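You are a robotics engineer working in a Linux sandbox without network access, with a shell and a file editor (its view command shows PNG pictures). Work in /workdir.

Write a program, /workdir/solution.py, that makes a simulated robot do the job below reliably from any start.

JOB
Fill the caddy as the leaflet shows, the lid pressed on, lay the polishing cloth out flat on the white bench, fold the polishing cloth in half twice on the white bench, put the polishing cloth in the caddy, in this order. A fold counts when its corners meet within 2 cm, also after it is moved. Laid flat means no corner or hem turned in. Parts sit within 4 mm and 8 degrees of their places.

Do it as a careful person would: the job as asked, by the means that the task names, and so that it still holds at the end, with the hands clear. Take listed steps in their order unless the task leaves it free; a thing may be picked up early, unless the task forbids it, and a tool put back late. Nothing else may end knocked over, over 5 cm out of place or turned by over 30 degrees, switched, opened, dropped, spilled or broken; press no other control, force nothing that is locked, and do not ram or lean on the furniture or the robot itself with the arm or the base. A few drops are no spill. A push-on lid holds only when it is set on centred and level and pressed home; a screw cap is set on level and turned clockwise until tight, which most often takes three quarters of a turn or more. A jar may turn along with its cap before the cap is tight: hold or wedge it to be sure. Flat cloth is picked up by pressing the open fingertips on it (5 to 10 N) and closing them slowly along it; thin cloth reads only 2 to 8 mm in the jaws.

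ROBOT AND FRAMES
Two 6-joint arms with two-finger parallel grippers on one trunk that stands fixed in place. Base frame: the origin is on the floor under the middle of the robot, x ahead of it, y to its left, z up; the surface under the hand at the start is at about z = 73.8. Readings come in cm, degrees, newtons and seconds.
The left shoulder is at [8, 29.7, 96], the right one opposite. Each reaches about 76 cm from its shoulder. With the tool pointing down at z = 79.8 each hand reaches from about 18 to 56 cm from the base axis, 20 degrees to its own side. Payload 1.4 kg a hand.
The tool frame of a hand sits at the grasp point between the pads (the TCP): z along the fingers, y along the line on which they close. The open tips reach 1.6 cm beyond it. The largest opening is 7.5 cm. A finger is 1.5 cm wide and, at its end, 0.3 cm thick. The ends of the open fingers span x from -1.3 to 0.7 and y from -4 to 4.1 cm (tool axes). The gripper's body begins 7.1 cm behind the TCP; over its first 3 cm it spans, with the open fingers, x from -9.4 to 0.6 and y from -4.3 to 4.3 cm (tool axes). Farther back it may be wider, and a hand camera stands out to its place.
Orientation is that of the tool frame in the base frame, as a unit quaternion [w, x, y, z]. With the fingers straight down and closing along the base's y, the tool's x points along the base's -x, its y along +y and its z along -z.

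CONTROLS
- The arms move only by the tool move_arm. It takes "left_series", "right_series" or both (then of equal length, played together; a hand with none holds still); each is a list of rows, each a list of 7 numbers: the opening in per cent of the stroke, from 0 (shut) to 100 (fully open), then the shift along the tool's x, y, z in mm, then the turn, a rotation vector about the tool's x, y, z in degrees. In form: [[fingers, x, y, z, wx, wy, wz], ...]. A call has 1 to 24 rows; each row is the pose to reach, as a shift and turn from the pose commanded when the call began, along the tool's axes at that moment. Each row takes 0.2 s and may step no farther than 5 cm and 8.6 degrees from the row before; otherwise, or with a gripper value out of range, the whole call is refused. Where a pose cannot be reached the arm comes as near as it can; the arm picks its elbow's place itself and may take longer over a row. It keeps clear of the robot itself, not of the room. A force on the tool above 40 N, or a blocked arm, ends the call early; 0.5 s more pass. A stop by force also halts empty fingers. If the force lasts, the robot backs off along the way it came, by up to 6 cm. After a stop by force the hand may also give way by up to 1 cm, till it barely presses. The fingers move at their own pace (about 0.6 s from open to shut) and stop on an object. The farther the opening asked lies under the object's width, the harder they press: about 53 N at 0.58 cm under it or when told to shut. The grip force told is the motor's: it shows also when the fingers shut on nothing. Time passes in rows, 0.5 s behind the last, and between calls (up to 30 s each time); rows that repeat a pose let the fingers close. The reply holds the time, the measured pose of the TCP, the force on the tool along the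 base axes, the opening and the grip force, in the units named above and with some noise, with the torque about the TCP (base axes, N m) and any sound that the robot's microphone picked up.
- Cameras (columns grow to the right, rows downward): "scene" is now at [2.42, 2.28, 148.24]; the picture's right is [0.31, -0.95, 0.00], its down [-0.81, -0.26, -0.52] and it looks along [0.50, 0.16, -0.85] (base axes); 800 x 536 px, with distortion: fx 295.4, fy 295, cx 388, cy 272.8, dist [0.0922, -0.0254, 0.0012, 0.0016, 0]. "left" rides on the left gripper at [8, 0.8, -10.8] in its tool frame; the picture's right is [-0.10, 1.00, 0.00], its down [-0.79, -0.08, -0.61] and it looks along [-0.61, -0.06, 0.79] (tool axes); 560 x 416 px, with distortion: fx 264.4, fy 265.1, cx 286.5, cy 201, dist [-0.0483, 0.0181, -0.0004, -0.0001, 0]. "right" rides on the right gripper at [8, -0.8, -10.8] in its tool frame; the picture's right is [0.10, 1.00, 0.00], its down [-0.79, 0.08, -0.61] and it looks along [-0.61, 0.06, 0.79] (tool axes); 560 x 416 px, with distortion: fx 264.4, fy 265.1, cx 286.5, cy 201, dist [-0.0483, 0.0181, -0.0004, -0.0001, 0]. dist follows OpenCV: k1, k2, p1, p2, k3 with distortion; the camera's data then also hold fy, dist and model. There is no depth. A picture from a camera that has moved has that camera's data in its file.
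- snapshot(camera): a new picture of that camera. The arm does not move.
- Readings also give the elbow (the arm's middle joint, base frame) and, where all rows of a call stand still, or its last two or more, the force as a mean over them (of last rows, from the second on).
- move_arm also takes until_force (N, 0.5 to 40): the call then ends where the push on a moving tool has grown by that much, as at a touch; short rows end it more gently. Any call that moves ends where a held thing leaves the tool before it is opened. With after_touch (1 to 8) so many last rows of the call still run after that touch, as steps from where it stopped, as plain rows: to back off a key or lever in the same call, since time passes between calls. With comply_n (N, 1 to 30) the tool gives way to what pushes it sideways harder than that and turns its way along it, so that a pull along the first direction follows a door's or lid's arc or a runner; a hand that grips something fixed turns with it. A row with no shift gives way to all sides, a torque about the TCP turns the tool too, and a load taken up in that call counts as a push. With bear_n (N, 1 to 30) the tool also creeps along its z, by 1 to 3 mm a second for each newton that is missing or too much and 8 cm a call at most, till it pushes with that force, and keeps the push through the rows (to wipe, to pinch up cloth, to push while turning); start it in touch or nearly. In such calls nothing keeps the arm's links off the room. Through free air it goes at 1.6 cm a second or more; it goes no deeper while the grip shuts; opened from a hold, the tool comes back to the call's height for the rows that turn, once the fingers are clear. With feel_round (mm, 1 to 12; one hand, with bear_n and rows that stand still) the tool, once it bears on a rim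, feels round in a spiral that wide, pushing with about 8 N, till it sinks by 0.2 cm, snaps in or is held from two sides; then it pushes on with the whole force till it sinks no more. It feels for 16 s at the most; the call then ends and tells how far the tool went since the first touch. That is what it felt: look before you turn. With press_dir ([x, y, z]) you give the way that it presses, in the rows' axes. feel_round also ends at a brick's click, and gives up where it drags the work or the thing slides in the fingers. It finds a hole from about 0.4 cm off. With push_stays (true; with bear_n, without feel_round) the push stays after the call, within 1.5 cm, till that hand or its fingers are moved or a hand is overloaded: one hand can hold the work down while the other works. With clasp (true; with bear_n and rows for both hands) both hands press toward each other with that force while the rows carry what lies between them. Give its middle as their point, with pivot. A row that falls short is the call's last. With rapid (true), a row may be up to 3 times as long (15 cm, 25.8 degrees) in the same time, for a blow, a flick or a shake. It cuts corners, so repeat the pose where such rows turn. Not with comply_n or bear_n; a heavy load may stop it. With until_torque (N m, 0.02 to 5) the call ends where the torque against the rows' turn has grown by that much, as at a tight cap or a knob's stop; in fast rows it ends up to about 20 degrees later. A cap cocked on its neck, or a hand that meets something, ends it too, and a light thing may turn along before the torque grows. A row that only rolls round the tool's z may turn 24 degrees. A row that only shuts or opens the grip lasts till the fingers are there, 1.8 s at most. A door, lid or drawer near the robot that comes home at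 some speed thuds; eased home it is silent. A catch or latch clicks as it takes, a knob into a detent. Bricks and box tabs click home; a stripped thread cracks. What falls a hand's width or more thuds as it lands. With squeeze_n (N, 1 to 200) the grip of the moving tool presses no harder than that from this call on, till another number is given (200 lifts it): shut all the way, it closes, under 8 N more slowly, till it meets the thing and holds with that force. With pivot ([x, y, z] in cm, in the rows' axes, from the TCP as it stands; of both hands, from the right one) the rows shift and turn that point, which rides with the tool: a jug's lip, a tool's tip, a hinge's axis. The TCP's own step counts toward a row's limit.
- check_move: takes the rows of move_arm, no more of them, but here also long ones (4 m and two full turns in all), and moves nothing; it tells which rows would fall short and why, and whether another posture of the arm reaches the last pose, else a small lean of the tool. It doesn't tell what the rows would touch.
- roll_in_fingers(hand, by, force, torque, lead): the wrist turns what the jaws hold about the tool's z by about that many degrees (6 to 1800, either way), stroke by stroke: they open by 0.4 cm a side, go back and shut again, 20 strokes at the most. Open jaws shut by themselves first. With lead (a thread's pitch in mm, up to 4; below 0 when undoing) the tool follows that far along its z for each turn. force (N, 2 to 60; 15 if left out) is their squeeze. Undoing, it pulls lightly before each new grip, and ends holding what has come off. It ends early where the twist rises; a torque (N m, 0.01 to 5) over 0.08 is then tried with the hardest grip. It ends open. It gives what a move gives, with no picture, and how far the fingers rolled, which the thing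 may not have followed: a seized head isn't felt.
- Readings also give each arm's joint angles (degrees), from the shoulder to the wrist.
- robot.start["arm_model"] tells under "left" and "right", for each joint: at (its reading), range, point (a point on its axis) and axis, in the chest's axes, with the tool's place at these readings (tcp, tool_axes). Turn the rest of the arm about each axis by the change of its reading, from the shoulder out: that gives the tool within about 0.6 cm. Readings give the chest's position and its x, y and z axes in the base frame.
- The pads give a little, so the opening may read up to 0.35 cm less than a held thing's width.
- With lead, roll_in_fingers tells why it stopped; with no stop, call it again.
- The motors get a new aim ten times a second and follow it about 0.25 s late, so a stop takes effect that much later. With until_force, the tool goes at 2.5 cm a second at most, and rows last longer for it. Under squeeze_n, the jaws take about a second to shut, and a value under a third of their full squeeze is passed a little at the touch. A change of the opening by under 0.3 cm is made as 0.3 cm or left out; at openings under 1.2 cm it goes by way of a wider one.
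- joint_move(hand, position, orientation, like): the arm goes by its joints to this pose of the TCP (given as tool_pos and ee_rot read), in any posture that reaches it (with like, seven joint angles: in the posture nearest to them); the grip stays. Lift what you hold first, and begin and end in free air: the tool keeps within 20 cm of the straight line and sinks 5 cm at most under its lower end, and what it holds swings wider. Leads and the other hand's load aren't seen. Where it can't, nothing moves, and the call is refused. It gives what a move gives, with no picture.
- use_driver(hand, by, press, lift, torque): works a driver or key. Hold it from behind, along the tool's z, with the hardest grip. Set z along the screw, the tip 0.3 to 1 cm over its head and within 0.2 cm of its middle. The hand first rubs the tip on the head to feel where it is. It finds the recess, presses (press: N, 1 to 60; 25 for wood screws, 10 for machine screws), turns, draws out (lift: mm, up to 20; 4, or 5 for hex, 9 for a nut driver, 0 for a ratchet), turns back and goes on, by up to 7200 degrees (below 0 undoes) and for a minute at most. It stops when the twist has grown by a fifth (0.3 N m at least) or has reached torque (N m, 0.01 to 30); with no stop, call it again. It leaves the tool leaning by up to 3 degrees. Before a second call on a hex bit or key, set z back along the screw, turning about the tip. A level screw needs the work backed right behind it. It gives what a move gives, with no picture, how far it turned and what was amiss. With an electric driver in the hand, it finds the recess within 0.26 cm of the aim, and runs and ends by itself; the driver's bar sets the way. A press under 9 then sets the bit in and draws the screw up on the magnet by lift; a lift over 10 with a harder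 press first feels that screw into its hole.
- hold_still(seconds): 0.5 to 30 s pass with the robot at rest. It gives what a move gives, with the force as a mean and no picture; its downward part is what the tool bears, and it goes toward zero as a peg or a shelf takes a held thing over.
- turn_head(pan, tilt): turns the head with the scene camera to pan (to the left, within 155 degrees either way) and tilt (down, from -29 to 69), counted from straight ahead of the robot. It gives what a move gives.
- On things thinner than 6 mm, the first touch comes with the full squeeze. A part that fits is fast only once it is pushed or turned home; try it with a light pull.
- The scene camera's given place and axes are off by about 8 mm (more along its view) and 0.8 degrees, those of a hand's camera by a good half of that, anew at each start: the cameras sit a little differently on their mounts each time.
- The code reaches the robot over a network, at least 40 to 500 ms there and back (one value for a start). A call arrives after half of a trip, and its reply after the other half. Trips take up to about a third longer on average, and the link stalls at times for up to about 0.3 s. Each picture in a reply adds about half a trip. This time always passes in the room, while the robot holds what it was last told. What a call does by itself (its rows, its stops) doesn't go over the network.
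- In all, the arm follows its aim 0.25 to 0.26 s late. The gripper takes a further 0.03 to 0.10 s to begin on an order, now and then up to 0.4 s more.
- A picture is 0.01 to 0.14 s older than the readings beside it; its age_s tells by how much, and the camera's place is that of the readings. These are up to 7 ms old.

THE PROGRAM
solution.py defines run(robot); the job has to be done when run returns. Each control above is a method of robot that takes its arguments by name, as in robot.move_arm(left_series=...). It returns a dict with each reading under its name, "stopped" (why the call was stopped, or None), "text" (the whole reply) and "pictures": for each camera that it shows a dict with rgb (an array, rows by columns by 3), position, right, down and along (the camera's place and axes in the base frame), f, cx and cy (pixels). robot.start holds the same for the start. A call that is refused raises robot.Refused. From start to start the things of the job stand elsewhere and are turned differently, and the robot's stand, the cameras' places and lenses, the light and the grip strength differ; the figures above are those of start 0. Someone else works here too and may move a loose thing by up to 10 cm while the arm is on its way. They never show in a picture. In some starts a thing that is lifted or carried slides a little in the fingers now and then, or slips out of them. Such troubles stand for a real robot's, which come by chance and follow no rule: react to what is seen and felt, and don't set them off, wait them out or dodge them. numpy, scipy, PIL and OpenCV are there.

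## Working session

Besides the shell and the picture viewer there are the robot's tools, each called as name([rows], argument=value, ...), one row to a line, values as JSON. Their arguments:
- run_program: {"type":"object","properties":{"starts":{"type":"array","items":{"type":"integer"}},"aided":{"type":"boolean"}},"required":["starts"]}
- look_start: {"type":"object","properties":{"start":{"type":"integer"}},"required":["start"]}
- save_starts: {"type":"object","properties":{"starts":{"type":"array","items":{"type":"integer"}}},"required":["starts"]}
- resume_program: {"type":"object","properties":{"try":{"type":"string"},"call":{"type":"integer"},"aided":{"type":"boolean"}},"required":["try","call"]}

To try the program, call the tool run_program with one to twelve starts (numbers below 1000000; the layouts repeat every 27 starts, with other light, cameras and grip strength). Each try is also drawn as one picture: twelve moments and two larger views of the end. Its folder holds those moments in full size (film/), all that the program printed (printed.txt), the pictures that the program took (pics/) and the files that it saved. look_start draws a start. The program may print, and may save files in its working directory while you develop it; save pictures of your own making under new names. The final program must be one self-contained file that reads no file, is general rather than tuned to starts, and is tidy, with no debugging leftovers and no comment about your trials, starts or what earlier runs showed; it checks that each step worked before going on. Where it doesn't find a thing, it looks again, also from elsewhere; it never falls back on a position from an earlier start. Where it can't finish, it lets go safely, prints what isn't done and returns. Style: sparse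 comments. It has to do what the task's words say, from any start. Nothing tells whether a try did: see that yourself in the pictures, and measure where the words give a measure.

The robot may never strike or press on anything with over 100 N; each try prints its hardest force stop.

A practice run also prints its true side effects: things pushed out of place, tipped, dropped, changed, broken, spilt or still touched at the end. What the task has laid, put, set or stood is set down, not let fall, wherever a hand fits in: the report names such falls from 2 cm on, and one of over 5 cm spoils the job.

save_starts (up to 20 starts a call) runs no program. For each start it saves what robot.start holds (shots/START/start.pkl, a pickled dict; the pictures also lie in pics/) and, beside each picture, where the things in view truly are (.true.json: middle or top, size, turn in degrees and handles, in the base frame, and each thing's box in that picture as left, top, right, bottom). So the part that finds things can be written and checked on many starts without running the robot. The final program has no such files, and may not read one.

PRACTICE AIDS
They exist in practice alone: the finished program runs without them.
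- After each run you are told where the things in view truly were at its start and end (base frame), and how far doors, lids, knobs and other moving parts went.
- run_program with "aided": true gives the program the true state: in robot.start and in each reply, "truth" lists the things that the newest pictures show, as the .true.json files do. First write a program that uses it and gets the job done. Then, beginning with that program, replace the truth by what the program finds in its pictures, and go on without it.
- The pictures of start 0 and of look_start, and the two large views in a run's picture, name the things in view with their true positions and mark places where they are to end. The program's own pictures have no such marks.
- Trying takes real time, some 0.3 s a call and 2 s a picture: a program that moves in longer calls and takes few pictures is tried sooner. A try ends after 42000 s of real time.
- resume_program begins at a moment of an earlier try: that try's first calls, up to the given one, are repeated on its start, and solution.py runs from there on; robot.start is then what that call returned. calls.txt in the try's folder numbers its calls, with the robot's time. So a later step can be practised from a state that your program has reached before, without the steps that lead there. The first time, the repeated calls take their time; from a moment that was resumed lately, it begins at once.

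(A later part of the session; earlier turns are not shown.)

```bash
cd /workdir/dev && cat outline.py; cat cdbg.py
```

```text
# ---------------------------------------------------------------- the cloth's outline

CLOTH_SIDE = 29.7
FOLDED = 14.4
LEVEL = np.array([1.0, 1.0, 0.0])


def left_of(v):
    return np.cross(UP, v)


def yellowness(view):
    r, g, b = cv2.split(view.smooth / view.white.astype(np.float32))
    return (np.minimum(r, g) - b) / (0.5 * (r + g) + 0.04)


class Vertex:
    """A tip of the outline; square tells how much it looks like a free corner of the cloth."""

    def __init__(self, index, point, inward, square):
        self.index, self.point, self.inward, self.square = index, point, inward, square


class Corner:
    """A square corner, with the ways along one of its hems and inward from that hem."""

    def __init__(self, point, along, inward):
        self.point, self.along, self.inward = point, along, inward
        self.diagonal, self.spin = unit(along + inward), np.sign(left_of(along) @ inward)

    def at(self, along, inward, up=0.0):
        return self.point + self.along * along + self.inward * inward + UP * up

    def turned(self):
        return Corner(self.point, self.inward, self.along)

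    def shifted(self, by):
        return Corner(self.point + by, self.along, self.inward)

    def swung(self, angle, pivot):
        R = rot_z(angle)
        return Corner(pivot + R @ (self.point - pivot), R @ self.along, R @ self.inward)

    def pointed(self):
        """With its diagonal as the way inward."""
        return self.swung(-45 * self.spin, self.point)


def hems_of(quad):
    """Each side's two corners, anticlockwise."""
    return [(Corner(a, unit(b - a), left_of(unit(b - a))), Corner(b, unit(a - b), left_of(unit(b - a))))
            for a, b in zip(quad, np.roll(quad, -1, 0))]


def square_hems(T, side):
    return hems_of(apply(T, np.array([[-1, -1, 0], [1, -1, 0], [1, 1, 0], [-1, 1, 0]]) * side / 2))


def facing(hems):
    """Each corner with the one that it meets when the cloth is folded over from its hem."""
    return [list(zip(ends, mates[::-1])) for ends, mates in zip(hems, hems[2:] + hems[:2])]


class Outline:
    """The cloth's rim in one picture, laid onto a level plane; it runs anticlockwise."""

    CELL, STEP = 0.125, 0.25

    def __init__(self, view, plane, half, bare):
        self.plane, self.half = plane, np.array(half, float)
        grid = plane_grid(plane, half, self.CELL)
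        px = view.project(grid)
        self.known = view.shows(px) & (apply(inv(view.T), grid)[..., 2] > 1) & (sample(np.float32(bare), px) > 0.5)
        rich = yellowness(view)
        rough = cloth_mask(view, bare & view.clear)
        full = np.median(rich[rough]) if rough.any() else 1.0
        near = cv2.dilate(np.uint8(rough), np.ones((5, 5), np.uint8))
        self.mask = ndimage.binary_fill_holes((sample(rich * near, px) > 0.42 * full) & self.known)
        shade = np.log(sample(np.float32(view.smooth[..., :2] / view.white[..., :2]).sum(2), px) + 0.05)
        self.relief = ndimage.gaussian_gradient_magnitude(shade, 1.5) / self.CELL
        self.area = self.mask.sum() * self.CELL ** 2
        self.inside = cv2.distanceTransform(np.uint8(np.pad(self.known, 1)), cv2.DIST_L2, 3)[1:-1, 1:-1] * self.CELL
        rims = cv2.findContours(np.uint8(self.mask), cv2.RETR_EXTERNAL, cv2.CHAIN_APPROX_NONE)[0]
        self.rims = [self.trace(rim) for rim in sorted(rims, key=cv2.contourArea, reverse=True) if len(rim) > 50]
        self.points, self.seen = self.rims[0] if self.rims else (np.zeros((0, 3)), np.zeros(0, bool))

    def trace(self, rim):
        cells = rim[::-1 if cv2.contourArea(rim, True) > 0 else 1, 0, ::-1].astype(float)
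        cells = ndimage.gaussian_filter1d(cells, 1.2, axis=0, mode="wrap")
        run = np.r_[0, np.cumsum(norm(np.diff(cells, axis=0)))] * self.CELL
        cells = np.column_stack([np.interp(np.arange(0, run[-1], self.STEP), run, c) for c in cells.T])
        return self.place(cells), sample(self.inside, cells[:, ::-1]) > 0.4

    def place(self, cells):
        return apply(self.plane, np.c_[cells * self.CELL - self.half, np.zeros(len(cells))])

    def cells(self, points):
        return ((apply(inv(self.plane), points)[..., :2] + self.half) / self.CELL)[..., ::-1]

    def share(self, points):
        """How many of these points show, and how many of those show cloth, as shares."""
        px = self.cells(points)
        known = sample(self.inside, px) > 0.2
        return known.mean(), (sample(np.float32(self.mask), px) * known).sum() / max(known.sum(), 1)

    def stretch(self, index, first, last):
        return self.points[(index + np.arange(round(first / self.STEP), round(last / self.STEP) + 1)) % len(self.points)]

    def vertices(self):
        P, found = self.points, []
        legs = [unit(np.roll(P, -k * 10, 0) - P) for k in (1, -1)]
        bend = np.degrees(np.arctan2(np.cross(legs[0], legs[1])[:, 2], (legs[0] * legs[1]).sum(1))) % 360
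        for i in np.flatnonzero((bend == ndimage.minimum_filter1d(bend, 17, mode="wrap")) & (bend < 145) & self.seen):
            ahead, behind = self.stretch(i, 0.75, 6), self.stretch(i, -6, -0.75)[::-1]
            ways = [unit(leg[-1] - leg[0]) for leg in (ahead, behind)]
            crooked = max(np.abs((leg - leg[0]) @ left_of(way)).max() for leg, way in zip((ahead, behind), ways))
            angle = np.degrees(np.arccos(ways[0] @ ways[1]))
            flaws = ((angle - 90) / 16) ** 2 + ((bend[i] - 94) / 18) ** 2 + (crooked / 0.4) ** 2
            found.append(Vertex(i, P[i], unit(legs[0][i] + legs[1][i]), 1 / (1 + flaws)))
        return found

    def bulge(self, a, b):
        """How far the rim strays from the straight line between two vertices."""
        count = len(self.points)
        between = self.points[(a.index + np.linspace(0, wrap(b.index - a.index, count), 40).astype(int)) % count]
        return np.abs((between - a.point) @ left_of(unit(b.point - a.point))).max()

    def quad(self):
        """The corners, anticlockwise, of the four straight sides that fit the rim best."""
        P, normals, offsets = self.points, [], []
        way = unit(np.roll(P, -8, 0) - np.roll(P, 8, 0))
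        yaw = np.degrees(np.angle(np.exp(4j * np.arctan2(way[:, 1], way[:, 0])).sum())) / 4
        for along in map(toward, yaw + np.arange(0, 360, 90)):
            x, y = (P[way @ along >= min(0.8, np.sort(way @ along)[-3])] @ axis for axis in (along, left_of(along)))
            slope, offset = 0.0, np.median(y)
            for scale in (1.0, 0.5, 0.3):
                slope, offset = np.polyfit(x, y, 1, w=1 / np.hypot(scale, y - slope * x - offset))
            normals.append((left_of(along) - slope * along)[:2])
            offsets.append(offset)
        return np.array([np.r_[np.linalg.pinv([normals[k - 1], normals[k]]) @ [offsets[k - 1], offsets[k]], P[0, 2]] for k in range(4)])

    def hems(self):
        return hems_of(self.quad())

    def hem(self, side):
        return min(self.hems(), key=lambda ends: ends[0].inward @ side)

    def lack(self, corner):
        """How far the cloth stays behind a square corner, along its diagonal."""
        return min(((P - corner.point) @ corner.diagonal).min() for P, _ in self.rims)

    def stray(self, a, b):
        """How far the rim strays from the side between two corners, apart from its ends."""
        run, off = np.array([a.along, a.inward]) @ (self.points - a.point).T
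        return np.abs(off[(run > 5.5) & (run < norm(a.point - b.point) - 5.5) & (off < 7)]).max(initial=0)

    def ruffle(self, a, b):
        """How much a ridge or edge shows along the inside of a side, as where the hem is turned in."""
        band = np.array([[a.at(run, off) for off in np.arange(1.2, 6, 0.2)] for run in np.linspace(3, norm(a.point - b.point) - 3, 30)])
        return np.median(sample(self.relief, self.cells(band)).max(1))

    def flaw(self, sides):
        """Over 1 if this isn't the cloth halved once toward each of the sides, or spread out but for its corners."""
        hems = self.hems()
        wrong = [norm(a.point - b.point) - (FOLDED if any(abs(a.along @ side) > 0.7 for side in sides) else CLOTH_SIDE) for a, b in hems]
        lack, stray = max(self.lack(a) for a, _ in hems), max(self.stray(a, b) for a, b in hems)
        dbg("flaw", self, wrong, lack, stray)
        return max(np.abs(wrong).max() / 1.3, lack / (1.5 if sides else 3.6), stray / 1.3)

    def tip(self, point, inward, within=3.5):
        """The outermost seen point of the rim near this one, or None."""
        best = None
        for P, seen in self.rims:
            depth = (P - point) @ inward
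            peak = depth == ndimage.minimum_filter1d(depth, 17, mode="wrap")
            for p in P[peak & ndimage.minimum_filter1d(seen, 3, mode="wrap") & (norm((P - point) * LEVEL) < within)]:
                best = p if best is None or norm(p - point) < norm(best - point) else best
        return best

    def corner(self, near, width=None):
        """Finds a square corner again by its hem and the edges that show at the hem's ends; or gives None."""
        if not self.rims:
            return None
        P = np.vstack([P[seen] for P, seen in self.rims])
        N = np.vstack([left_of(unit(np.roll(P, -3, 0) - np.roll(P, 3, 0)))[seen] for P, seen in self.rims])
        for band in (6.0, 3.5, 2.0, 1.0, 0.6, 0.5):
            edges = [near, near.turned()] + ([Corner(near.at(width, 0), near.inward, -near.along)] if width else [])
            rows, misses = [np.diag([0.05, 0.05, 6.0])], [np.zeros(3)]
            for edge in edges:
                run, off = np.array([edge.along, edge.inward]) @ (P - edge.point).T
                on = (np.abs(off) < band) & (N @ edge.inward > 0.9) & (run > 1 - band)
                on &= run < (14 if not width else width if edge is near else 9)
                on &= on.sum() >= 5
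                if edge is near and not on.any():
                    return None
                weight = np.interp(run[on], [1, 4, 8, 14], [0.2, 1, 1, 0.6]) / np.hypot(1, 3 * off[on] / band)
                weight /= 1 if edge.point is near.point else 2
                turn = left_of(P[on] - near.point) @ edge.inward
                rows.append(np.c_[np.tile(edge.inward[:2], (on.sum(), 1)), turn] * weight[:, None])
                misses.append(off[on] * weight)
            dx, dy, turn = np.linalg.lstsq(np.vstack(rows), np.concatenate(misses), rcond=None)[0]
            near = Corner(near.point + [dx, dy, 0], *np.array([near.along, near.inward]) @ rot_z(np.degrees(turn)).T)
        return near


def _DL(rig, p):
    a = apply(inv(rig.bench), p); return np.round(np.stack([a[..., 0] + BENCH_HALF[0], BENCH_HALF[1] - a[..., 1], a[..., 2]], -1), 1)
def _corners(rig):
    c = _D.truth.get('polishing cloth')
    if not c or 'own_corners' not in c: return None
    return np.array(c['own_corners']) + apply(rig.world.place('caddy'), UP * 1.5) - _D.truth['caddy']['centre']
def _meet(P):
    if P is None: return ''
    D = spatial.distance.cdist(P, P)
    return 'MEET %s all %.1f xy %.1f' % (np.round(min([D[0, 1], D[2, 3]], [D[0, 3], D[1, 2]], key=max), 1), D.max(), spatial.distance.pdist(P[:, :2]).max())
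def dbg_flaw(o, *m): o.measures = m
def dbg_cloth(rig, o, sides):
    v = _D.view; S = 6
    d, l = np.meshgrid(np.arange(47, -3, -1 / S), np.arange(-1, 64, 1 / S), indexing='ij')
    im = sample(v.rgb, v.project(apply(rig.bench, np.stack([d - BENCH_HALF[0], BENCH_HALF[1] - l, 0 * d], -1))))
    def px(p): a = _DL(rig, v.at_height(v.project(p), rig.world.level)); return np.array([int((a[1] + 1) * S), int((47 - a[0]) * S)])
    for t in o.vertices(): cv2.putText(im, '%.0f' % (100 * t.square), tuple(px(t.point - t.inward * 2) + [-8, 4]), 0, 0.45, (255, 0, 0), 1)
    P = _corners(rig); f = o.flaw(sides)
    for k, p in enumerate(P if P is not None else []):
        cv2.circle(im, tuple(px(p)), 2, (0, 0, 255), -1); cv2.putText(im, str(k), tuple(px(p) + [3, -3]), 0, 0.4, (0, 0, 255), 1)
    dbg('image', rig, 'top', im)
    say('CLOTH', len(sides), 'area %.2f' % (o.area / CLOTH_SIDE ** 2), 'flaw', float(f), *[np.round(m, 1) for m in o.measures if f < 3], *(('open', _D.truth['polishing cloth']['lies_open'], np.round(P[:, 2] - rig.world.level, 1) if f < 3 else '', _meet(P) if sides else '') if P is not None else ()))
    if f < 1.5 or not getattr(_D, 'once', 0): _D.once = 1; dbg('stage', rig, 's%d' % _D.calls); _D.notes.pop()
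    _D.notes.append('%s%.0f' % ('aFG'[len(sides)], 100 * o.area / CLOTH_SIDE ** 2))
    _D.n = getattr(_D, 'n', 0) + 1
    if _D.n > globals().get('MAXN', 99) or (globals().get('STRICT') and sides and f > 1): raise KeyError('enough')
def dbg_close(rig, v, o): o.view = v
def dbg_corner(rig, o, c, f):
    im = sample(o.view.rgb, o.view.project(plane_grid(o.plane, o.half, o.CELL)))
    def px(p): return tuple(np.round((apply(inv(o.plane), p)[:2] + o.half) / o.CELL).astype(int)[::-1].tolist())
    cv2.circle(im, px(c.point), 2, (255, 0, 0), -1)
    for leg in (f.along, f.inward) if f else []: cv2.line(im, px(f.point), px(f.point + 6 * leg), (0, 0, 255), 1)
    P = _corners(rig); b = ''; A = np.array([c.along, c.inward, UP])
    if P is not None and f:
        low = P[P[:, 2] < rig.world.level + 2.5]; b = (f.point - low[np.argmin(norm((low - f.point) * LEVEL))]) if len(low) else np.zeros(3)
        _D.bias = {**getattr(_D, 'bias', {}), o.view.hand: b * LEVEL * (norm(b * LEVEL) < 2)}; b = np.round(A @ b, 1)
    say('  corner', f and np.round(A @ (f.point - c.point), 1)[:2], 'seen-true', b)
    cv2.imwrite('k%03d.jpg' % _D.calls, im[::-1, ::-1, ::-1])
def dbg_hold(rig, value, cost, hold): say('  hold', float(value), float(cost), *['%s %s %.2f' % (h[0], _DL(rig, t.point)[:2], getattr(t, 'square', 9)) for h, t in hold.items()])
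def _ways(rig, ways): return ['%s %s>%s roll %.0f>%.0f tilt %d bank %d lean %s' % (h[0], *[_DL(rig, s[:3])[:2].round().astype(int) for s in w[[0, -1]]], *[s[3] - heading(s[:3] - arm_root(h)) for s in w[[0, -1]]], w[0, 4], w[-1, 5], rig.reach(h, w[-1])[1]) for h, w in (ways or {}).items()]
def dbg_lay(rig, cost, ways): say('  lay', float(cost), *_ways(rig, ways))
def dbg_half(rig, S): _D.half = {h: '%.1f/%.0f' % (rig.gap(h), rig.state[h + '_finger_force']) for h in S}
def dbg_pinch(rig, S): say('  pinch', *['%s %s %.2f %s' % (h[0], _D.half[h], rig.gap(h), s[3:].round()) for h, s in S.items()], getattr(_D, 'level', ''))
def _fmt(v): return '[' + ' '.join('%.1f' % x for x in v) + ']'
def dbg_end(rig):
    rig.look(); say('END', _meet(_corners(rig))); _D.notes.append(_meet(_corners(rig)))
def dbg_tell(rig, tag, hand, c):
    if not globals().get('DOWN'): return
    v = _D.view if tag == 'under' else rig.look(hand); cv2.imwrite('m%03d.jpg' % _D.calls, v.rgb[40:380, 95:475, ::-1]); P = _corners(rig); A = np.array([c.along, c.inward, UP]); o = rig.grounded(c.point)
    if P is not None: say('T', hand[0], tag, '%.2f' % rig.gap(hand), 'tip', _fmt(A @ (rig.tips(hand) - o)), 'b %d l' % rig.stance[hand][5], rig.reach(hand, rig.stance[hand])[1], *['%d' % k + _fmt(A @ (p - o)) for k, p in enumerate(P) if norm((p - c.point) * LEVEL) < (17 if rig.sides else 9)], _meet(P) if tag == 'off' else '')
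def dbg_site(rig, cost, T): say('SITE', float(cost), T[:2, 3].round(), round(heading(T[:3, 0])))
def _plan(p):
    if not p: return ''
    if isinstance(p[0], list): return ' '.join('%s t%d' % (g.hand[0], g.tilt) for g, c, m in p[0]) + ' pin t%d tow %d' % (p[1][4], p[2])
    return '%s t%d a%.0f at %s in %d pin t%d' % (p[0].hand[0], p[0].tilt, p[0].aside, p[1].point[:2].astype(int), heading(p[1].inward), p[3][4])
def dbg_fold(rig, cost, p): say('FOLD', float(cost), _plan(p) if cost < 1e9 else '')
def dbg_lack(rig, lack):
    P = _corners(rig); say('  lack', lack, *(['D %.1f/%.1f z' % (norm((P[0] - P[2])[:2]), norm((P[1] - P[3])[:2])), _fmt(P[:, 2] - rig.world.level), np.argmin(norm(P - rig.tips(_D.view.hand)))] if P is not None else []))
```

```bash
cd /workdir/dev && for f in cloth_046.txt cloth_b.py cloth_c.py cloth_flip.txt cloth_hang.txt cloth_mid.py cloth_old.py cloth_pinch.py; do echo "== $f $(stat -c %y $f | cut -c6-16)"; grep -n -i -E "def (stow|stowing|plan_stow|fold|second_fold|fold_again)\b" -A1 $f | grep '"""' | cut -c1-220; done; grep -n "FINGER_OUTLINE\|def hand_balls\|def arm_balls" -A6 body.py kin.py shapes.py | head -90
```

```text
== cloth_046.txt 01-04 05:36
314-        """Turns one end of the doubled cloth over onto the other. Gives the side on which they meet."""
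331-        """Carries the folded cloth by its loose hems and trails it over the rim into the tray."""
== cloth_b.py 01-04 18:21
425-        """Turns a hem over onto its mates. Without those, lifts the cloth, trails half of it out and comes back.
455-        """Carries the folded cloth by its loose hems and trails it over the rim into the tray."""
== cloth_c.py 01-04 20:33
425-        """Turns a hem over onto its mates. Without those, lifts the cloth, trails half of it out and comes back.
456-        """Carries the folded cloth by its loose hems and trails it over the rim into the tray."""
== cloth_flip.txt 01-04 01:20
245-        """Folds the cloth in half. Gives the side on which the hems meet."""
264-        """Carries the folded cloth by its open edge and draws it out flat in the tray."""
== cloth_hang.txt 01-04 02:15
224-        """Lifts the cloth by its middle line, so that the halves hang together. Gives the crease's side."""
253-        """Carries the folded cloth by its last crease and draws it out flat in the tray."""
== cloth_mid.py 01-04 17:04
425-        """Turns one end of the doubled cloth over onto the other. Gives the side on which they meet."""
448-        """Carries the folded cloth by its loose hems and trails it over the rim into the tray."""
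== cloth_old.py 01-04 13:24
342-        """Turns one end of the doubled cloth over onto the other. Gives the side on which they meet."""
359-        """Carries the folded cloth by its loose hems and trails it over the rim into the tray."""
== cloth_pinch.py 01-04 22:44
418-        """Turns a hem over onto its mates. If they are out of reach, lifts the cloth, trails half of it out and comes back."""
493-        """Tows the folded cloth over the rim into the tray, or turns it for that. Gives whether it is in."""
body.py:6:FINGER_OUTLINE = np.array([[0.77, 1.96, -4.86], [0.7, 0.67, -1.58], [0.64, 0.13, 1.55], [0.0, 0, 1.37],
body.py-7-                           [-0.65, 0, 1.26], [-2.12, 0, -0.54], [-4.02, 0, -3.57]])
body.py-8-FINGER_BODY = np.array([[x, y, z] for z, far, thick in (
body.py-9-    (1.4, -0.65, 0.3), (0.6, -1.25, 0.4), (-0.3, -2.0, 0.5), (-1.3, -2.6, 0.7), (-2.4, -3.3, 1.05),
body.py-10-    (-3.6, -4.05, 1.5), (-5.2, -5.1, 2.15), (-7.1, -6.2, 2.3))
body.py-11-    for x in np.linspace(0.72, far, 3 if z > -2 else 5) for y in (0, thick)])
body.py-12-FINGER_SLIDE = np.vstack([rectangle([-4.3, 0.3, z], [5.1, 2.2]) for z in (-6.8, -9.5)])
--
body.py:31:    return -(np.vstack(both_fingers(FINGER_OUTLINE[2:], gap)) @ R[2, :3]).min()
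body.py-32-
body.py-33-
body.py-34-def limbs(hand, q):
body.py-35-    """Upper arm, elbow, forearm, wrist, two motors, camera stalk and camera as (end, end, radius)."""
body.py-36-    T, (shoulder, elbow, fore, wrist) = chain(hand, q)
body.py-37-    bend = elbow + rot_z(q[0]) @ rot_y(q[1] + q[2] - 90) @ [5, 0, 5.5]
--
body.py:50:def arm_balls(hand, q):
body.py-51-    """Arm and hand as balls, with the gap that the robot keeps between the arms' links."""
body.py-52-    centres, radii = limb_balls(hand, q)
body.py-53-    radii[:25] += np.repeat([1, 1, 1, 1, 2], 5)
body.py-54-    return np.c_[np.vstack([centres, apply(fk(hand, q), [[-4.4, 0, -8], [-1, 0, -2]])]), np.r_[radii, 5.5, 2.5]]
body.py-55-
body.py-56-
```

```bash
cd /workdir/dev && cat lg; ls ../runs | tail -8; grep -v "^  corner\|touch" ../runs/120*/log.txt | cut -c1-220
```

```text
#!/bin/bash
# lg run start from to [exclude]
d=$(ls -d /workdir/runs/$(printf %03d $1)_start$2* | head -1)
awk -v a=$3 -v b=$4 '$1+0>=a&&$1+0<=b' $d/log.txt | grep -v "${5:-zzzz}" | cut -c1-${6:-130} | tr -s ' '
116_start147
116_start148
116_start149
117_start149
118_start149
119_start149
120_start149
121_start149
3 525s    obs None caddy 0.92 err [-0.84 -0.28  0.43]
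3 525s    obs None stand 0.97 
3 525s CLOTH 0 area 0.99 flaw 0.50 [-0.7 -0.3  0.1 -0.2] 0.70 0.30 open 0.97 [0.7 0.1 0.2 1.8] 
3 525s STAGE s3
3 525s FOLD 2.77 l t12 r t24 pin t36 tow 16
3 525s    route left 71 0.70 [2.6  2.58]
5 536s     follow l n31 [-0.1  -0.    0.57  0.15  0.21  0.2 ] 
5 536s    route right 43 0.70 [2.6 2.5]
6 540s     follow r n20 [-0.4   0.16 -0.15  0.55 -0.06 -0.02] 
7 543s     follow r n8 [ 0.33  0.03  0.1   0.05 -0.07 -0.04] 
8 544s     follow r n3 [ 0.01  0.01  0.26 -0.57  0.11  0.08] 
9 546s     follow r n3 [ 0.16 -0.17  0.05 -0.06 -0.05  0.06] 
11 547s   corner [-0.2 -0.3] seen-true [-0.3 -0.3 -0. ]
12 551s     follow l n16 [ 0.16  0.26 -0.23  0.25 -0.36 -0.22] 
13 552s     follow l n3 [ 0.04  0.21 -0.22 -0.02  0.2   0.15] 
15 558s     follow l n16 [-1.19 -0.58  0.48  1.34 -4.36 -1.44] 
16 559s     follow l n5 [-0.33  0.38  0.22  0.21  0.25 -0.25] 
17 560s     follow l n1 [ 0.05 -0.28 -1.12  0.95 -0.15  0.21] 
18 560s T l under 6.97 tip [2.7 5.3 3.0] b 36 l 0 1[0.5 1.5 2.7] 
19 564s     follow l n13 [-0.31  0.2   0.09 -0.38  0.28  0.03] 
20 566s     follow l n3 [-0.42 -0.64  0.41 -0.34  0.2  -0.07] 
21 568s sweep left 15 0.19 1.70
22 569s     follow r n4 [ 0.17 -0.04  0.16 -0.16 -0.15  0.07] 
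23 572s     follow l n8 [-0.05 -0.05  0.1  -1.09 -0.06 -0.14] 
24 574s     follow r n8 [-0.03 -0.08  0.07 -0.    0.18 -0.15] 
25 574s   corner [ 2.8 -1.8] seen-true [ 1.  -0.7 -0.1]
26 579s     follow r n18 [ 0.02  0.1  -0.35  0.45  0.1   0.01] 
27 580s     follow r n3 [-0.   -0.11 -0.14  0.45  0.11 -0.01] 
29 585s     follow r n12 [-0.   -0.22  0.16 -1.84  1.22  0.95] 
30 586s     follow r n4 [ 0.13  0.16 -0.   -0.26  0.37  0.6 ] 
31 588s     follow r n1 [ 0.27  0.14 -0.14  0.13 -0.09  0.29] 
32 588s T r under 7.04 tip [2.8 4.6 2.6] b -36 l 0 2[-1.4 1.3 1.2] 
33 592s     follow r n13 [-0.01 -0.02  0.7  -0.8  -0.21 -0.  ] 
34 594s     follow r n3 [-0.09  0.18 -0.06 -0.32 -0.09 -0.08] 
35 596s sweep right 15 0.20 1.80
36 598s     follow l n7 [-0.33  0.01 -0.29  0.25  0.17 -0.02] r n7 [ 0.27  0.32 -0.01 -0.54 -0.23 -0.09] 
37 603s     follow l n23 [ 0.14  0.   -0.21  0.05 -0.07 -0.02] r n23 [ 0.01 -0.59  0.7  -0.43 -0.07  0.15] 
38 603s    obs left stand 0.92 err [-0.95 -0.13  0.41]
38 603s   corner [0.2 0.1] seen-true [-0.4  0.7 -0.6]
39 603s   corner [0.2 1.6] seen-true [-0.4 -0.3 -1.7]
40 607s     follow l n7 [ 0.11  0.05 -0.4   0.12  0.22 -0.16] r n7 [ 0.2   0.3  -0.49  0.54 -0.07 -0.08] 
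41 607s   corner [-0.   0.3] seen-true [-0.4  0.9 -0.6]
42 607s   corner [-0.1  0.1] seen-true [-0.4 -0.2 -1.7]
43 610s     follow l n7 [ 0.11 -0.17 -0.13 -0.2  -0.09  0.19] r n7 [ 0.07 -0.16 -0.06 -0.15 -0.18  0.08] 
44 610s   corner [0.1 0.1] seen-true [-0.3  1.1 -0.6]
45 610s   corner [0.1 0.1] seen-true [-0.3  0.  -1.7]
46 612s     follow l n4 [ 0.16  0.3  -0.57  0.78 -0.09  0.28] r n4 [ 0.07  0.11 -0.18  0.22 -0.27  0.36] 
47 614s     follow l n3 [ 0.16  0.25  0.35  0.47 -0.01  0.26] r n3 [-0.1  -0.07  0.32 -0.17  0.19 -0.03] 
48 614s T l down 0.19 tip [3.2 2.0 1.9] b -3 l 0 0[0.3 -1.1 0.7] 1[0.8 1.4 3.2] 
49 614s T r down 0.20 tip [25.7 2.1 2.2] b 3 l 0 0[0.3 -1.1 0.7] 1[0.8 1.4 3.2] 
51 619s     follow l n11 [-0.04  0.54 -0.01  0.17 -0.03 -0.07] r n11 [-0.32  0.02  0.17  0.08  0.41 -0.17] 
52 619s T l off 6.38 tip [3.3 -0.1 8.8] b 0 l 0 0[0.2 -1.0 0.1] 1[0.5 -0.5 0.7] MEET [0.9 0.5] all 28.8 xy 28.8
52 619s    route left 55 0.80 [2.6 2.6]
54 626s     follow l n26 [ 1.04 -1.41  1.09 -0.25 -0.72  0.16] 
54 626s    route right 51 0.80 [2.6 2.6]
55 630s     follow r n16 [ 2.15 -0.68  0.21 -0.39 -1.79  1.23] 
56 630s    obs None caddy 0.93 err [-0.86 -0.34  0.42]
56 630s    obs None stand 0.96 err [-0.94 -0.14  0.42]
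56 630s CLOTH 1 area 0.50 flaw 0.65 [ 0.4 -0.9  0.3  0.2] 0.60 0.30 open 0.50 [0.1 0.7 1.4 1.2] MEET [0.9 0.5] all 28.8 xy 28.8
56 630s STAGE s56
56 630s FOLD 1.18 l t12 a10 at [40 29] in -108 pin t24
56 630s    route right 39 0.80 [2.6 2.6]
57 635s     follow r n13 [-3.87  1.57 -0.98  1.4   3.08 -3.03] 
57 635s    route left 48 0.30 [2.6  1.27]
58 640s     follow l n20 [-0.59  0.35 -0.37 -0.02  0.57 -0.32] 
59 640s    obs left stand 0.92 err [-0.96 -0.11  0.38]
59 640s   corner [ 0.2 -0. ] seen-true [-14.1  -0.4  -1.1]
59 640s    route left 30 0.16 [1.11 1.24]
60 644s     follow l n11 [-0.51  1.06  0.15 -0.11  0.05  0.02] 
60 644s    route right 54 0.30 [2.6 1.4]
61 649s     follow r n22 [ 0.01 -1.31  2.17 -2.   -0.69  1.38] 
62 651s     follow r n7 [-0.04  0.25 -1.4   1.19 -0.17 -0.16] 
63 653s     follow r n3 [-0.01  0.28 -0.67  0.43 -0.19 -0.13] 
64 654s     follow r n3 [-0.01 -0.23  0.64 -0.66 -0.01 -0.13] 
66 655s   corner [-0.3 -0.1] seen-true [-14.5  -0.5  -0.6]
67 659s     follow l n12 [-0.12 -0.3  -0.16  0.17  0.17  0.11] 
68 660s     follow l n3 [ 0.06 -0.29  0.32 -0.33  0.08 -0.2 ] 
71 667s     follow l n16 [ 0.01 -0.46  0.11 -1.52  0.42  0.22] 
72 668s     follow l n5 [-0.26 -0.01  0.52 -0.76  0.39 -0.24] 
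73 672s     follow l n14 [ 0.21 -0.41  0.38 -0.61  0.21 -0.17] 
74 672s T l under 6.99 tip [10.0 4.4 2.8] b -42 l 0 0[15.3 0.8 0.3] 1[14.6 1.2 1.3] 
75 676s     follow l n13 [-0.09 -0.02 -0.46  0.08 -0.01 -0.08] 
76 678s     follow l n3 [-0.07  0.09 -0.89  0.29  0.09 -0.  ] 
77 679s sweep left 15 0.27 1.00
78 681s     follow r n4 [ 0.32  0.72 -0.33 -0.34 -0.26  0.47] 
79 682s     follow l n4 [ 0.14  0.29  0.33 -0.53 -0.09 -0.16] 
80 682s T l lift 0.27 tip [9.6 2.4 2.7] b -42 l 0 0[14.5 0.8 2.7] 1[13.8 1.5 4.0] 
80 682s    route right 54 0.30 [1.47 2.6 ]
81 688s     follow r n23 [-0.59 -0.75  0.37 -0.39  1.89 -1.05] 
83 698s     follow l n42 [-0.2  -1.38  1.83 -1.04  0.04 -0.06] 
84 700s     follow l n3 [-0.08 -0.63  0.17 -0.18 -0.02  0.31] 
85 700s T l down 0.27 tip [10.0 2.4 2.9] b 32 l 0 0[15.1 2.1 3.8] 1[14.0 1.2 3.8] 2[14.2 -0.6 1.0] 3[14.2 -0.0 0.9] 
87 705s     follow l n11 [-0.16  0.55 -0.49  0.52  0.23  0.1 ] 
88 705s T l off 4.86 tip [9.8 0.7 9.2] b 0 l 0 0[14.9 1.0 2.1] 1[14.1 -0.4 0.6] 2[14.2 -0.6 0.3] 3[14.4 -0.1 0.2] MEET [2.2 0.6] all 2.5 xy 1.8
88 705s    route left 53 0.80 [2.6 2.6]
89 710s     follow l n19 [-0.39 -0.02 -0.73  0.52  0.07  0.2 ] 
90 710s    obs None caddy 0.93 err [-0.86 -0.3   0.39]
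90 710s    obs None stand 0.95 err [-0.96 -0.12  0.39]
90 710s CLOTH 2 area 0.26 flaw 0.65 [0.8 0.6 0.8 0.3] 0.70 0.20 open 0.27 [2.1 0.6 0.3 0.2] MEET [2.2 0.6] all 2.5 xy 1.8
90 710s STAGE s90
90 710s FOLD inf 
90 710s   lay 1.71 l [13 42]>[13 42] roll 37>-37 tilt 0 bank 0 lean 0
90 710s    route left 54 0.30 [2.6  1.15]
91 720s     follow l n19 [ 0.41  0.1  -0.47 -0.06 -0.18 -0.26] 
92 723s     follow l n7 [-0.09 -0.19  0.96 -0.2   0.16 -0.17] 
93 724s     follow l n3 [ 0.05  0.32 -0.46  0.09 -0.    0.07] 
94 725s     follow l n3 [-0.11 -0.35 -0.2   0.49  0.   -0.09] 
98 737s     follow l n3 [ 0.22  0.6  -0.97  0.57 -0.07  0.2 ] 
98 737s    route left 54 0.30 [1.11 2.6 ]
99 742s     follow l n20 [ 3.7  -0.19  0.16 -0.05 -2.57  2.35] 
100 742s    obs None caddy 0.92 err [-0.87 -0.29  0.39]
100 742s    obs None stand 0.96 err [-0.96 -0.12  0.39]
100 742s CLOTH 2 area 0.26 flaw 0.63 [0.8 0.6 0.5 0.5] 0.60 0.10 open 0.27 [2.  0.6 0.3 0.3] MEET [2.  0.4] all 2.4 xy 1.7
100 742s STAGE s100
100 742s FOLD 0.88 r t0 a0 at [34 -1] in 92 pin t46
100 742s    route right 54 0.30 [2.6  1.27]
101 748s     follow r n20 [ 0.02 -0.    0.65 -0.34 -0.66  0.14] 
101 748s    route left 46 0.68 [2.6  2.48]
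102 752s     follow l n15 [-1.01  0.27 -0.14  0.4   1.29 -0.92] 
103 755s     follow l n10 [-0.6   0.02  0.33 -0.45  0.85 -0.87] 
104 756s     follow l n3 [-0.57  0.04 -0.83  0.2   0.65 -0.37] 
105 758s     follow l n3 [-0.29  0.18  0.16 -0.2  -0.39  0.31] 
108 760s   corner [-0.4  0.4] seen-true [-0.3 -0.1 -0.2]
109 764s     follow r n12 [ 0.74  0.1   0.79 -0.35 -0.87  0.89] 
110 765s     follow r n3 [ 0.33  0.42 -0.24 -0.59 -0.49  0.5 ] 
111 767s     follow r n3 [ 0.12  0.06  0.04 -0.    0.13  0.19] 
113 772s     follow r n16 [-0.73 -0.25 -0.6  -0.95 -2.21 -0.84] 
114 774s     follow r n5 [-0.43  0.66 -0.88  0.21 -0.85 -0.22] 
115 776s     follow r n8 [-0.31  0.58 -0.84  0.97  0.63 -0.3 ] 
116 776s T r under 6.95 tip [4.4 4.3 2.7] b 45 l 0 0[1.7 0.6 3.6] 1[0.6 1.0 2.6] 2[0.2 0.9 2.4] 3[-0.4 1.1 0.9] 
117 780s     follow r n13 [ 0.1   0.4  -0.61  0.74  0.27 -0.19] 
118 782s     follow r n3 [-0.04 -0.07 -0.42  0.75  0.17 -0.14] 
119 783s sweep right 15 0.48 2.40
120 785s     follow l n4 [-0.26  0.29  0.   -0.02 -0.32 -0.05] 
121 786s     follow r n4 [-0.14  0.1  -1.1   1.42  0.2  -0.28] 
122 786s T r lift 0.46 tip [3.2 3.1 3.2] b 45 l 0 0[2.5 0.1 5.7] 1[1.7 1.1 5.3] 2[1.4 1.3 5.4] 3[0.3 2.2 4.4] 
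122 786s    route left 46 0.30 [1.84 2.6 ]
123 791s     follow l n15 [-1.17 -0.53 -0.23  0.3   0.96 -1.09] 
125 798s     follow r n27 [-0.19  1.06 -1.66  0.65 -0.02 -0.35] 
126 798s T r lift 0.46 tip [7.1 6.8 29.0] b 20 l 0 0[7.1 5.3 31.6] 1[6.2 6.1 31.4] 2[5.8 6.4 31.5] 3[4.5 6.2 30.3] 
127 798s    obs None caddy 0.00 err [-0.87 -0.29  0.39]
127 798s   track None caddy 0.12 [32.75 10.17 74.99] False
127 798s    obs None stand 0.96 err [-0.95 -0.13  0.39]
129 808s     follow r n34 [0.06 0.4  0.03 0.68 0.36 0.07] 
132 822s     follow r n45 [ 0.27 -0.24  0.25 -0.07 -0.26  0.04] 
133 822s T r down 0.46 tip [3.2 3.5 3.0] b 45 l 0 0[2.8 2.4 5.6] 1[2.0 3.3 5.4] 2[1.7 3.4 5.3] 3[0.6 4.1 4.1] 
135 827s     follow r n11 [-0.54 -0.38  0.72 -1.29  0.88 -0.19] 
136 827s T r off 3.96 tip [2.3 2.0 9.9] b 0 l 0 0[1.8 1.5 2.0] 1[0.8 2.2 1.2] 2[0.4 2.3 1.0] 3[-0.4 3.0 0.8] MEET [1.4 1.1] all 2.9 xy 2.6
136 827s    route right 44 0.80 [2.6 2.6]
137 831s     follow r n13 [-0.56 -0.52  0.11 -0.99  0.76 -0.26] 
138 831s END MEET [1.4 1.1] all 2.9 xy 2.6
```

```bash
cd /workdir/dev && sed -n 1,60p body.py; grep -n "def tool_axes" -A6 *.py | grep -v "^e\|^x\|^t[0-9]\|^h[0-9]\|^p[0-9]" | head -20; cat c20.py
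```

```text
# ---------------------------------------------------------------- the robot's body

STROKE = 7.5
FINGER_OUTLINE = np.array([[0.77, 1.96, -4.86], [0.7, 0.67, -1.58], [0.64, 0.13, 1.55], [0.0, 0, 1.37],
                           [-0.65, 0, 1.26], [-2.12, 0, -0.54], [-4.02, 0, -3.57]])
FINGER_BODY = np.array([[x, y, z] for z, far, thick in (
    (1.4, -0.65, 0.3), (0.6, -1.25, 0.4), (-0.3, -2.0, 0.5), (-1.3, -2.6, 0.7), (-2.4, -3.3, 1.05),
    (-3.6, -4.05, 1.5), (-5.2, -5.1, 2.15), (-7.1, -6.2, 2.3))
    for x in np.linspace(0.72, far, 3 if z > -2 else 5) for y in (0, thick)])
FINGER_SLIDE = np.vstack([rectangle([-4.3, 0.3, z], [5.1, 2.2]) for z in (-6.8, -9.5)])
PALM = np.array([[x, y, z] for x in np.linspace(-9.4, 0.7, 6) for y in np.linspace(-4.3, 4.3, 5)
                 for z in (-6.9, -10.2) if z > -8 or abs(y) > 4])
CAMERA_SIZE = 1.6
SHELF = Box([23.5, 81, 4])
SHELF_AT = np.array([3.5, 0, 85.6])
BALL = unit([[a, b, c] for a in (-1, 0, 1) for b in (-1, 0, 1) for c in (-1, 0, 1) if a or b or c])


def both_fingers(points, gap):
    return [(points + [0, gap / 2, 0]) * [1, s, 1] for s in (1, -1)]


def gripper_parts(gap):
    return both_fingers(FINGER_BODY, gap) + both_fingers(FINGER_SLIDE, gap) + [PALM]


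def tip_drop(R, gap=0.0):
    """How far the lowest point of the fingers lies below the TCP."""
    return -(np.vstack(both_fingers(FINGER_OUTLINE[2:], gap)) @ R[2, :3]).min()


def limbs(hand, q):
    """Upper arm, elbow, forearm, wrist, two motors, camera stalk and camera as (end, end, radius)."""
    T, (shoulder, elbow, fore, wrist) = chain(hand, q)
    bend = elbow + rot_z(q[0]) @ rot_y(q[1] + q[2] - 90) @ [5, 0, 5.5]
    motor, foot, lens = apply(T, [[-4.4, 0, -11], [-2, 0, -12.5], [8.6, 0.8 * SIDE[hand], -11.6]])
    knuckle = wrist + rot_z(q[0]) @ rot_y(sum(q[1:4]) - 90) @ [-1, 0, 5.5]
    return [(shoulder, elbow, 4.2), (elbow, bend, 5.4), (bend, fore, 4.6), (fore, wrist, 4.8), (wrist, knuckle, 3.4),
            (wrist, motor, 3.4), (foot, lens, 0.8), (lens, lens, CAMERA_SIZE)]


def limb_balls(hand, q):
    a, b, radius = (np.array(v) for v in zip(*limbs(hand, q)))
    t = np.linspace(0, 1, 5)[:, None]
    return (a[:, None] + t * (b - a)[:, None]).reshape(-1, 3), np.repeat(radius, len(t))


def arm_balls(hand, q):
    """Arm and hand as balls, with the gap that the robot keeps between the arms' links."""
    centres, radii = limb_balls(hand, q)
    radii[:25] += np.repeat([1, 1, 1, 1, 2], 5)
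    return np.c_[np.vstack([centres, apply(fk(hand, q), [[-4.4, 0, -8], [-1, 0, -2]])]), np.r_[radii, 5.5, 2.5]]


def apart(a, b):
    return (spatial.distance.cdist(a[:, :3], b[:, :3]) - a[:, 3:] - b[:, 3]).min()


kin.py:96:def tool_axes(azimuth, tilt):
kin.py-97-    """Jaws level, fingers leaning from straight down toward the azimuth."""
kin.py-98-    return rot_z(azimuth) @ rot_y(-tilt) @ np.diag([-1.0, 1.0, -1.0])
kin.py-99-
kin.py-100-
kin.py-101-# ---------------------------------------------------------------- arm model
kin.py-102-

def run(robot):
    rig = restore(Folder, robot); rig.sides = []
    outline = rig.see_cloth()
    cost, holds, tow = rig.plan_first(outline.hems())
    holds = [list(h) for h in holds]
    for grip, corner, _ in holds: rig.hover(grip.hand, grip.watching(corner), WIDE)
    for hold, other in (holds[::-1], holds):
        pin = other[0].stance(other[1], 2, 5, 0, 0); rig.touch(other[0].hand, pin, 4)
        for press, bank, end, t0, t1, run0 in TRIALS[hold[0].hand]:
            grip, corner, _ = hold; hand = grip.hand
            corner = hold[1] = rig.find_corner(grip, corner) or corner
            steps = ((0, -0.4, 0, bank), (0.15, -0.3, -0.2, bank), (0.4, 0.4, -0.2, bank), (0.7, 1.1, -0.2, end), (1, 2.0, 0.2, end))
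            way = [grip._replace(tilt=t0 + min(1, 1.4 * k) * (t1 - t0)).opened(corner, run0 + k * (2.3 - run0), *s) for k, *s in steps]
            leans = [rig.reach(hand, s)[1] for s in way]; room = rig.room(hand, [rig.reach(hand, s)[0] for s in way], WIDE, skip=['cloth'])
            if max(leans) > 6 or room.min() < 0.3: say('TRIAL skip', leans, room); continue
            rig.grip[hand] = WIDE; rig.touch(hand, way[0], 2)
            dz = rig.tips(hand)[2] - way[0][2]; way = [moved(s, UP * dz) for s in way]
            if rig.carry({hand: way[1:4]}, 0.5, press=press): raise KeyError('stuck')
            A = np.array([corner.along, corner.inward, UP]); e1 = A @ (rig.tips(hand) - way[3][:3])
            rig.carry({hand: way[4:]}, 0.5, press=press / 3)
            e2 = A @ (rig.tips(hand) - way[4][:3])
            v = rig.look(hand); T = rig.tool(hand)
            tips = apply(T, np.array([[0.6, s * 3.5, 1.5] for s in (1, -1)])); u = v.project(tips[np.argmin(tips[:, 2])]).astype(int)
            im = np.pad(v.rgb, ((90, 90), (90, 90), (0, 0)))[u[1] + 20:u[1] + 160, u[0] + 20:u[0] + 160].copy()
            cv2.putText(im, '%s b%d>%d t%d>%d' % (hand[0], bank, end, t0, t1), (2, 135), 0, 0.45, (255, 0, 255), 1)
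            cv2.imwrite('w%03d.jpg' % _D.calls, im[:, :, ::-1])
            say('TRIAL', hand[0], press, bank, end, t0, t1, run0, 'lean', max(leans), _fmt(room), 'dz %.2f' % dz, _fmt(e1), _fmt(e2))
            rig.carry({hand: [moved(way[4], -corner.inward * 2.5 + UP * 0.8), drawn_back(grip.watching(corner))]}); rig.sync(hand)
        rig.carry({other[0].hand: [moved(pin, UP * 3), drawn_back(other[0].watching(other[1]))]})
TRIALS = dict(right=[(2, 42, 42, 0, 0, 2.4), (2, 42, 42, 12, 0, 8), (2, 32, 42, 12, 0, 8), (2, 20, 42, 12, 0, 8), (2, 20, 42, 24, 0, 9), (2, 20, 32, 12, 0, 8)], left=[(1.5, 42, 42, 0, 0, 2.4), (1.5, 42, 42, 12, 0, 8), (1.5, 32, 32, 12, 0, 8), (1.5, 20, 32, 12, 0, 8)])
MAXN = 7; LIMIT = 1800
```

```bash
cd /workdir/dev && sed -n 60,260p body.py
```

```text
def bent(q, least):
    """The same posture with the elbow bent at least so far."""
    return q + max(0, least - q[2]) * np.array([0, -0.5, 1, -0.5, 0, 0])


def row_share(hand, a, b):
    """The step between two sets of joint readings, as a share of the longest row."""
    step = untwist(inv(fk(hand, a)) @ fk(hand, b))
    return max(norm(step[:3]) / 5.0, norm(step[3:]) / 8.6)


class Trouble(Exception):
    """The job can't go on."""


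class Slip(Trouble):
    """A step went wrong and may be tried again."""


class Blocked(Slip):
    """A step can't be done with things lying as they do."""


class Arms:
    """Drives the soft joints. Friction makes each trail its order by a slack, which is learnt on the way."""

    STIFFNESS = np.array([1.3, 1.25, 1.3, 0.37, 0.25, 0.25])

    def __init__(self, robot):
        self.robot = robot
        self.q, self.heard = {}, []
        self.synced = dict.fromkeys(HANDS, False)
        self.read(robot.start)
        self.order = dict(self.q)
        self.way = {hand: np.zeros(6) for hand in HANDS}
        self.lag = {hand: np.c_[np.zeros(6), [0.26, 0.88, 0.56, 0.5, 0.48, 0.38]] for hand in HANDS}
        self.doubt = {hand: np.tile(np.diag([0.1, 0.02]), (6, 1, 1)) for hand in HANDS}
        self.grip = {hand: self.gap(hand) if self.state[hand + "_finger_force"] < 5 else 0.0 for hand in HANDS}

    def read(self, reply):
        if "left_tool_pos" in reply:
            self.state = reply
            for hand in HANDS:
                R = Rotation.from_quat(np.roll(reply[hand + "_ee_rot"], -1)).as_matrix()
                self.q[hand] = ik(hand, pose(R, reply[hand + "_tool_pos"]), False)
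                self.synced[hand] &= not self.overstretched(hand)
        if reply.get("heard"):
            self.heard.append(str(reply["heard"]))
        return reply

    def gap(self, hand):
        return self.state[hand + "_finger_gap"]

    def overstretched(self, hand):
        return self.state[hand + "_joint angles"][3] < 10

    def sync(self, hand):
        """Makes the commanded pose a known one, with the elbow up; for a hand in free air."""
        if not self.synced[hand]:
            q = bent(self.q[hand], 30 * self.overstretched(hand))
            T, side = fk(hand, q), SIDE[hand]
            try:
                reply = self.robot.joint_move(hand=hand, position=T[:3, 3].tolist(),
                                              orientation=np.roll(Rotation.from_matrix(T[:3, :3]).as_quat(), 1).tolist(),
                                              like=np.r_[-side * q[0], q[1], 0, q[2:4], 90 + side * q[4], -side * q[5]].tolist())
            except self.robot.Refused:
                return
            self.read(reply)
            self.order[hand], self.way[hand], self.synced[hand] = q, np.zeros(6), not reply["stopped"]
            self.lag[hand][:, 0] = 0

    def play(self, orders, **options):
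        """Plays each hand's (joint orders, opening) rows together. Gives why they ended early, if so."""
        rows = {hand: [(self.order[hand], self.grip[hand])] for hand in orders}
        for k in range(max(map(len, orders.values()))):
            goal = {hand: series[min(k, len(series) - 1)] for hand, series in orders.items()}
            for count in itertools.count(2):
                steps = {hand: np.linspace(rows[hand][-1][0], goal[hand][0], count) for hand in orders}
                if all(row_share(hand, a, b) < 0.93 for hand, qs in steps.items() for a, b in zip(qs, qs[1:])):
                    break
            for hand, qs in steps.items():
                rows[hand] += [(q, goal[hand][1]) for q in qs[1:]]
        scale = np.repeat([10, 1], 3)
        for first in range(1, max(map(len, rows.values())), 24):
            series = {}
            for hand in orders:
                back = inv(fk(hand, self.order[hand]))
                part = rows[hand][first:first + 24]
                series[hand + "_series"] = [
                    np.r_[np.clip(100 * grip / STROKE, 0, 100), untwist(back @ fk(hand, q)) * scale].tolist()
                    for q, grip in part]
                self.order[hand], self.grip[hand] = part[-1]
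            reply = self.read(self.robot.move_arm(**series, **options))
            why = reply["stopped"] or next((f"short: {v}" for k, v in reply.items() if "out of reach" in k), None)
            if why:
                self.synced = dict.fromkeys(HANDS, False)
                for hand in orders:
                    self.order[hand], self.way[hand] = self.q[hand], np.zeros(6)
                return why
        return None

    def follow(self, paths, free=True, press=0.0, **options):
        """Makes the joints themselves follow the rows; learns from where they end up if the hand is free."""
        orders, moved, start = {}, {}, dict(self.q)
        for hand, path in paths.items():
            at, (sag, slack) = self.q[hand], self.lag[hand].T
            orders[hand], moved[hand] = [], np.zeros(6, bool)
            for q, grip in path:
                going = np.abs(q - at) > 0.04
                self.way[hand] = np.where(going, np.sign(q - at), self.way[hand])
                at = np.where(going, q, at)
                moved[hand] |= going
                lead = self.way[hand] * slack * np.where(moved[hand], 1, 0.7) + self.give(hand, q, -UP * press)
                orders[hand].append((at + sag + lead, grip))
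        why = self.play(orders, **options)
        for hand, path in paths.items() if free and not why else []:
            miss, P = path[-1][0] - self.q[hand], self.doubt[hand]
            drift = 0.012 + min(0.003 * norm(self.q[hand] - start[hand]), 0.08) if self.synced[hand] else 1.0
            P += np.array([0.3, 1, 1, 1, 0.4, 0.4])[:, None, None] * np.diag([drift, 0.0003])
            H = np.c_[np.ones(6), self.way[hand]] * moved[hand][:, None]
            spread = (P @ H[..., None])[..., 0]
            gain = spread / ((spread * H).sum(1, keepdims=True) + 0.04 + 0.2 * (self.q[hand][2] < 40))
            self.lag[hand] = np.clip(self.lag[hand] + gain * np.clip(miss, -2.5, 2.5)[:, None], [-3, 0], [3, 1.5])
            self.synced[hand] &= np.abs(miss).max() < 4
            P -= gain[..., None] * spread[:, None]
        dbg("follow", self, paths, why)
        return why

    def give(self, hand, q, force):
        return np.degrees(jacobian(hand, q)[:3].T) @ force / 100 / self.STIFFNESS

    def pushing(self, hand, q, force):
        """The orders with which the tool, held at q, pushes with this force."""
        give, (sag, slack) = self.give(hand, q, force), self.lag[hand].T
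        return q + sag + give + slack * np.clip(give, -1, 1) * 0.6
```

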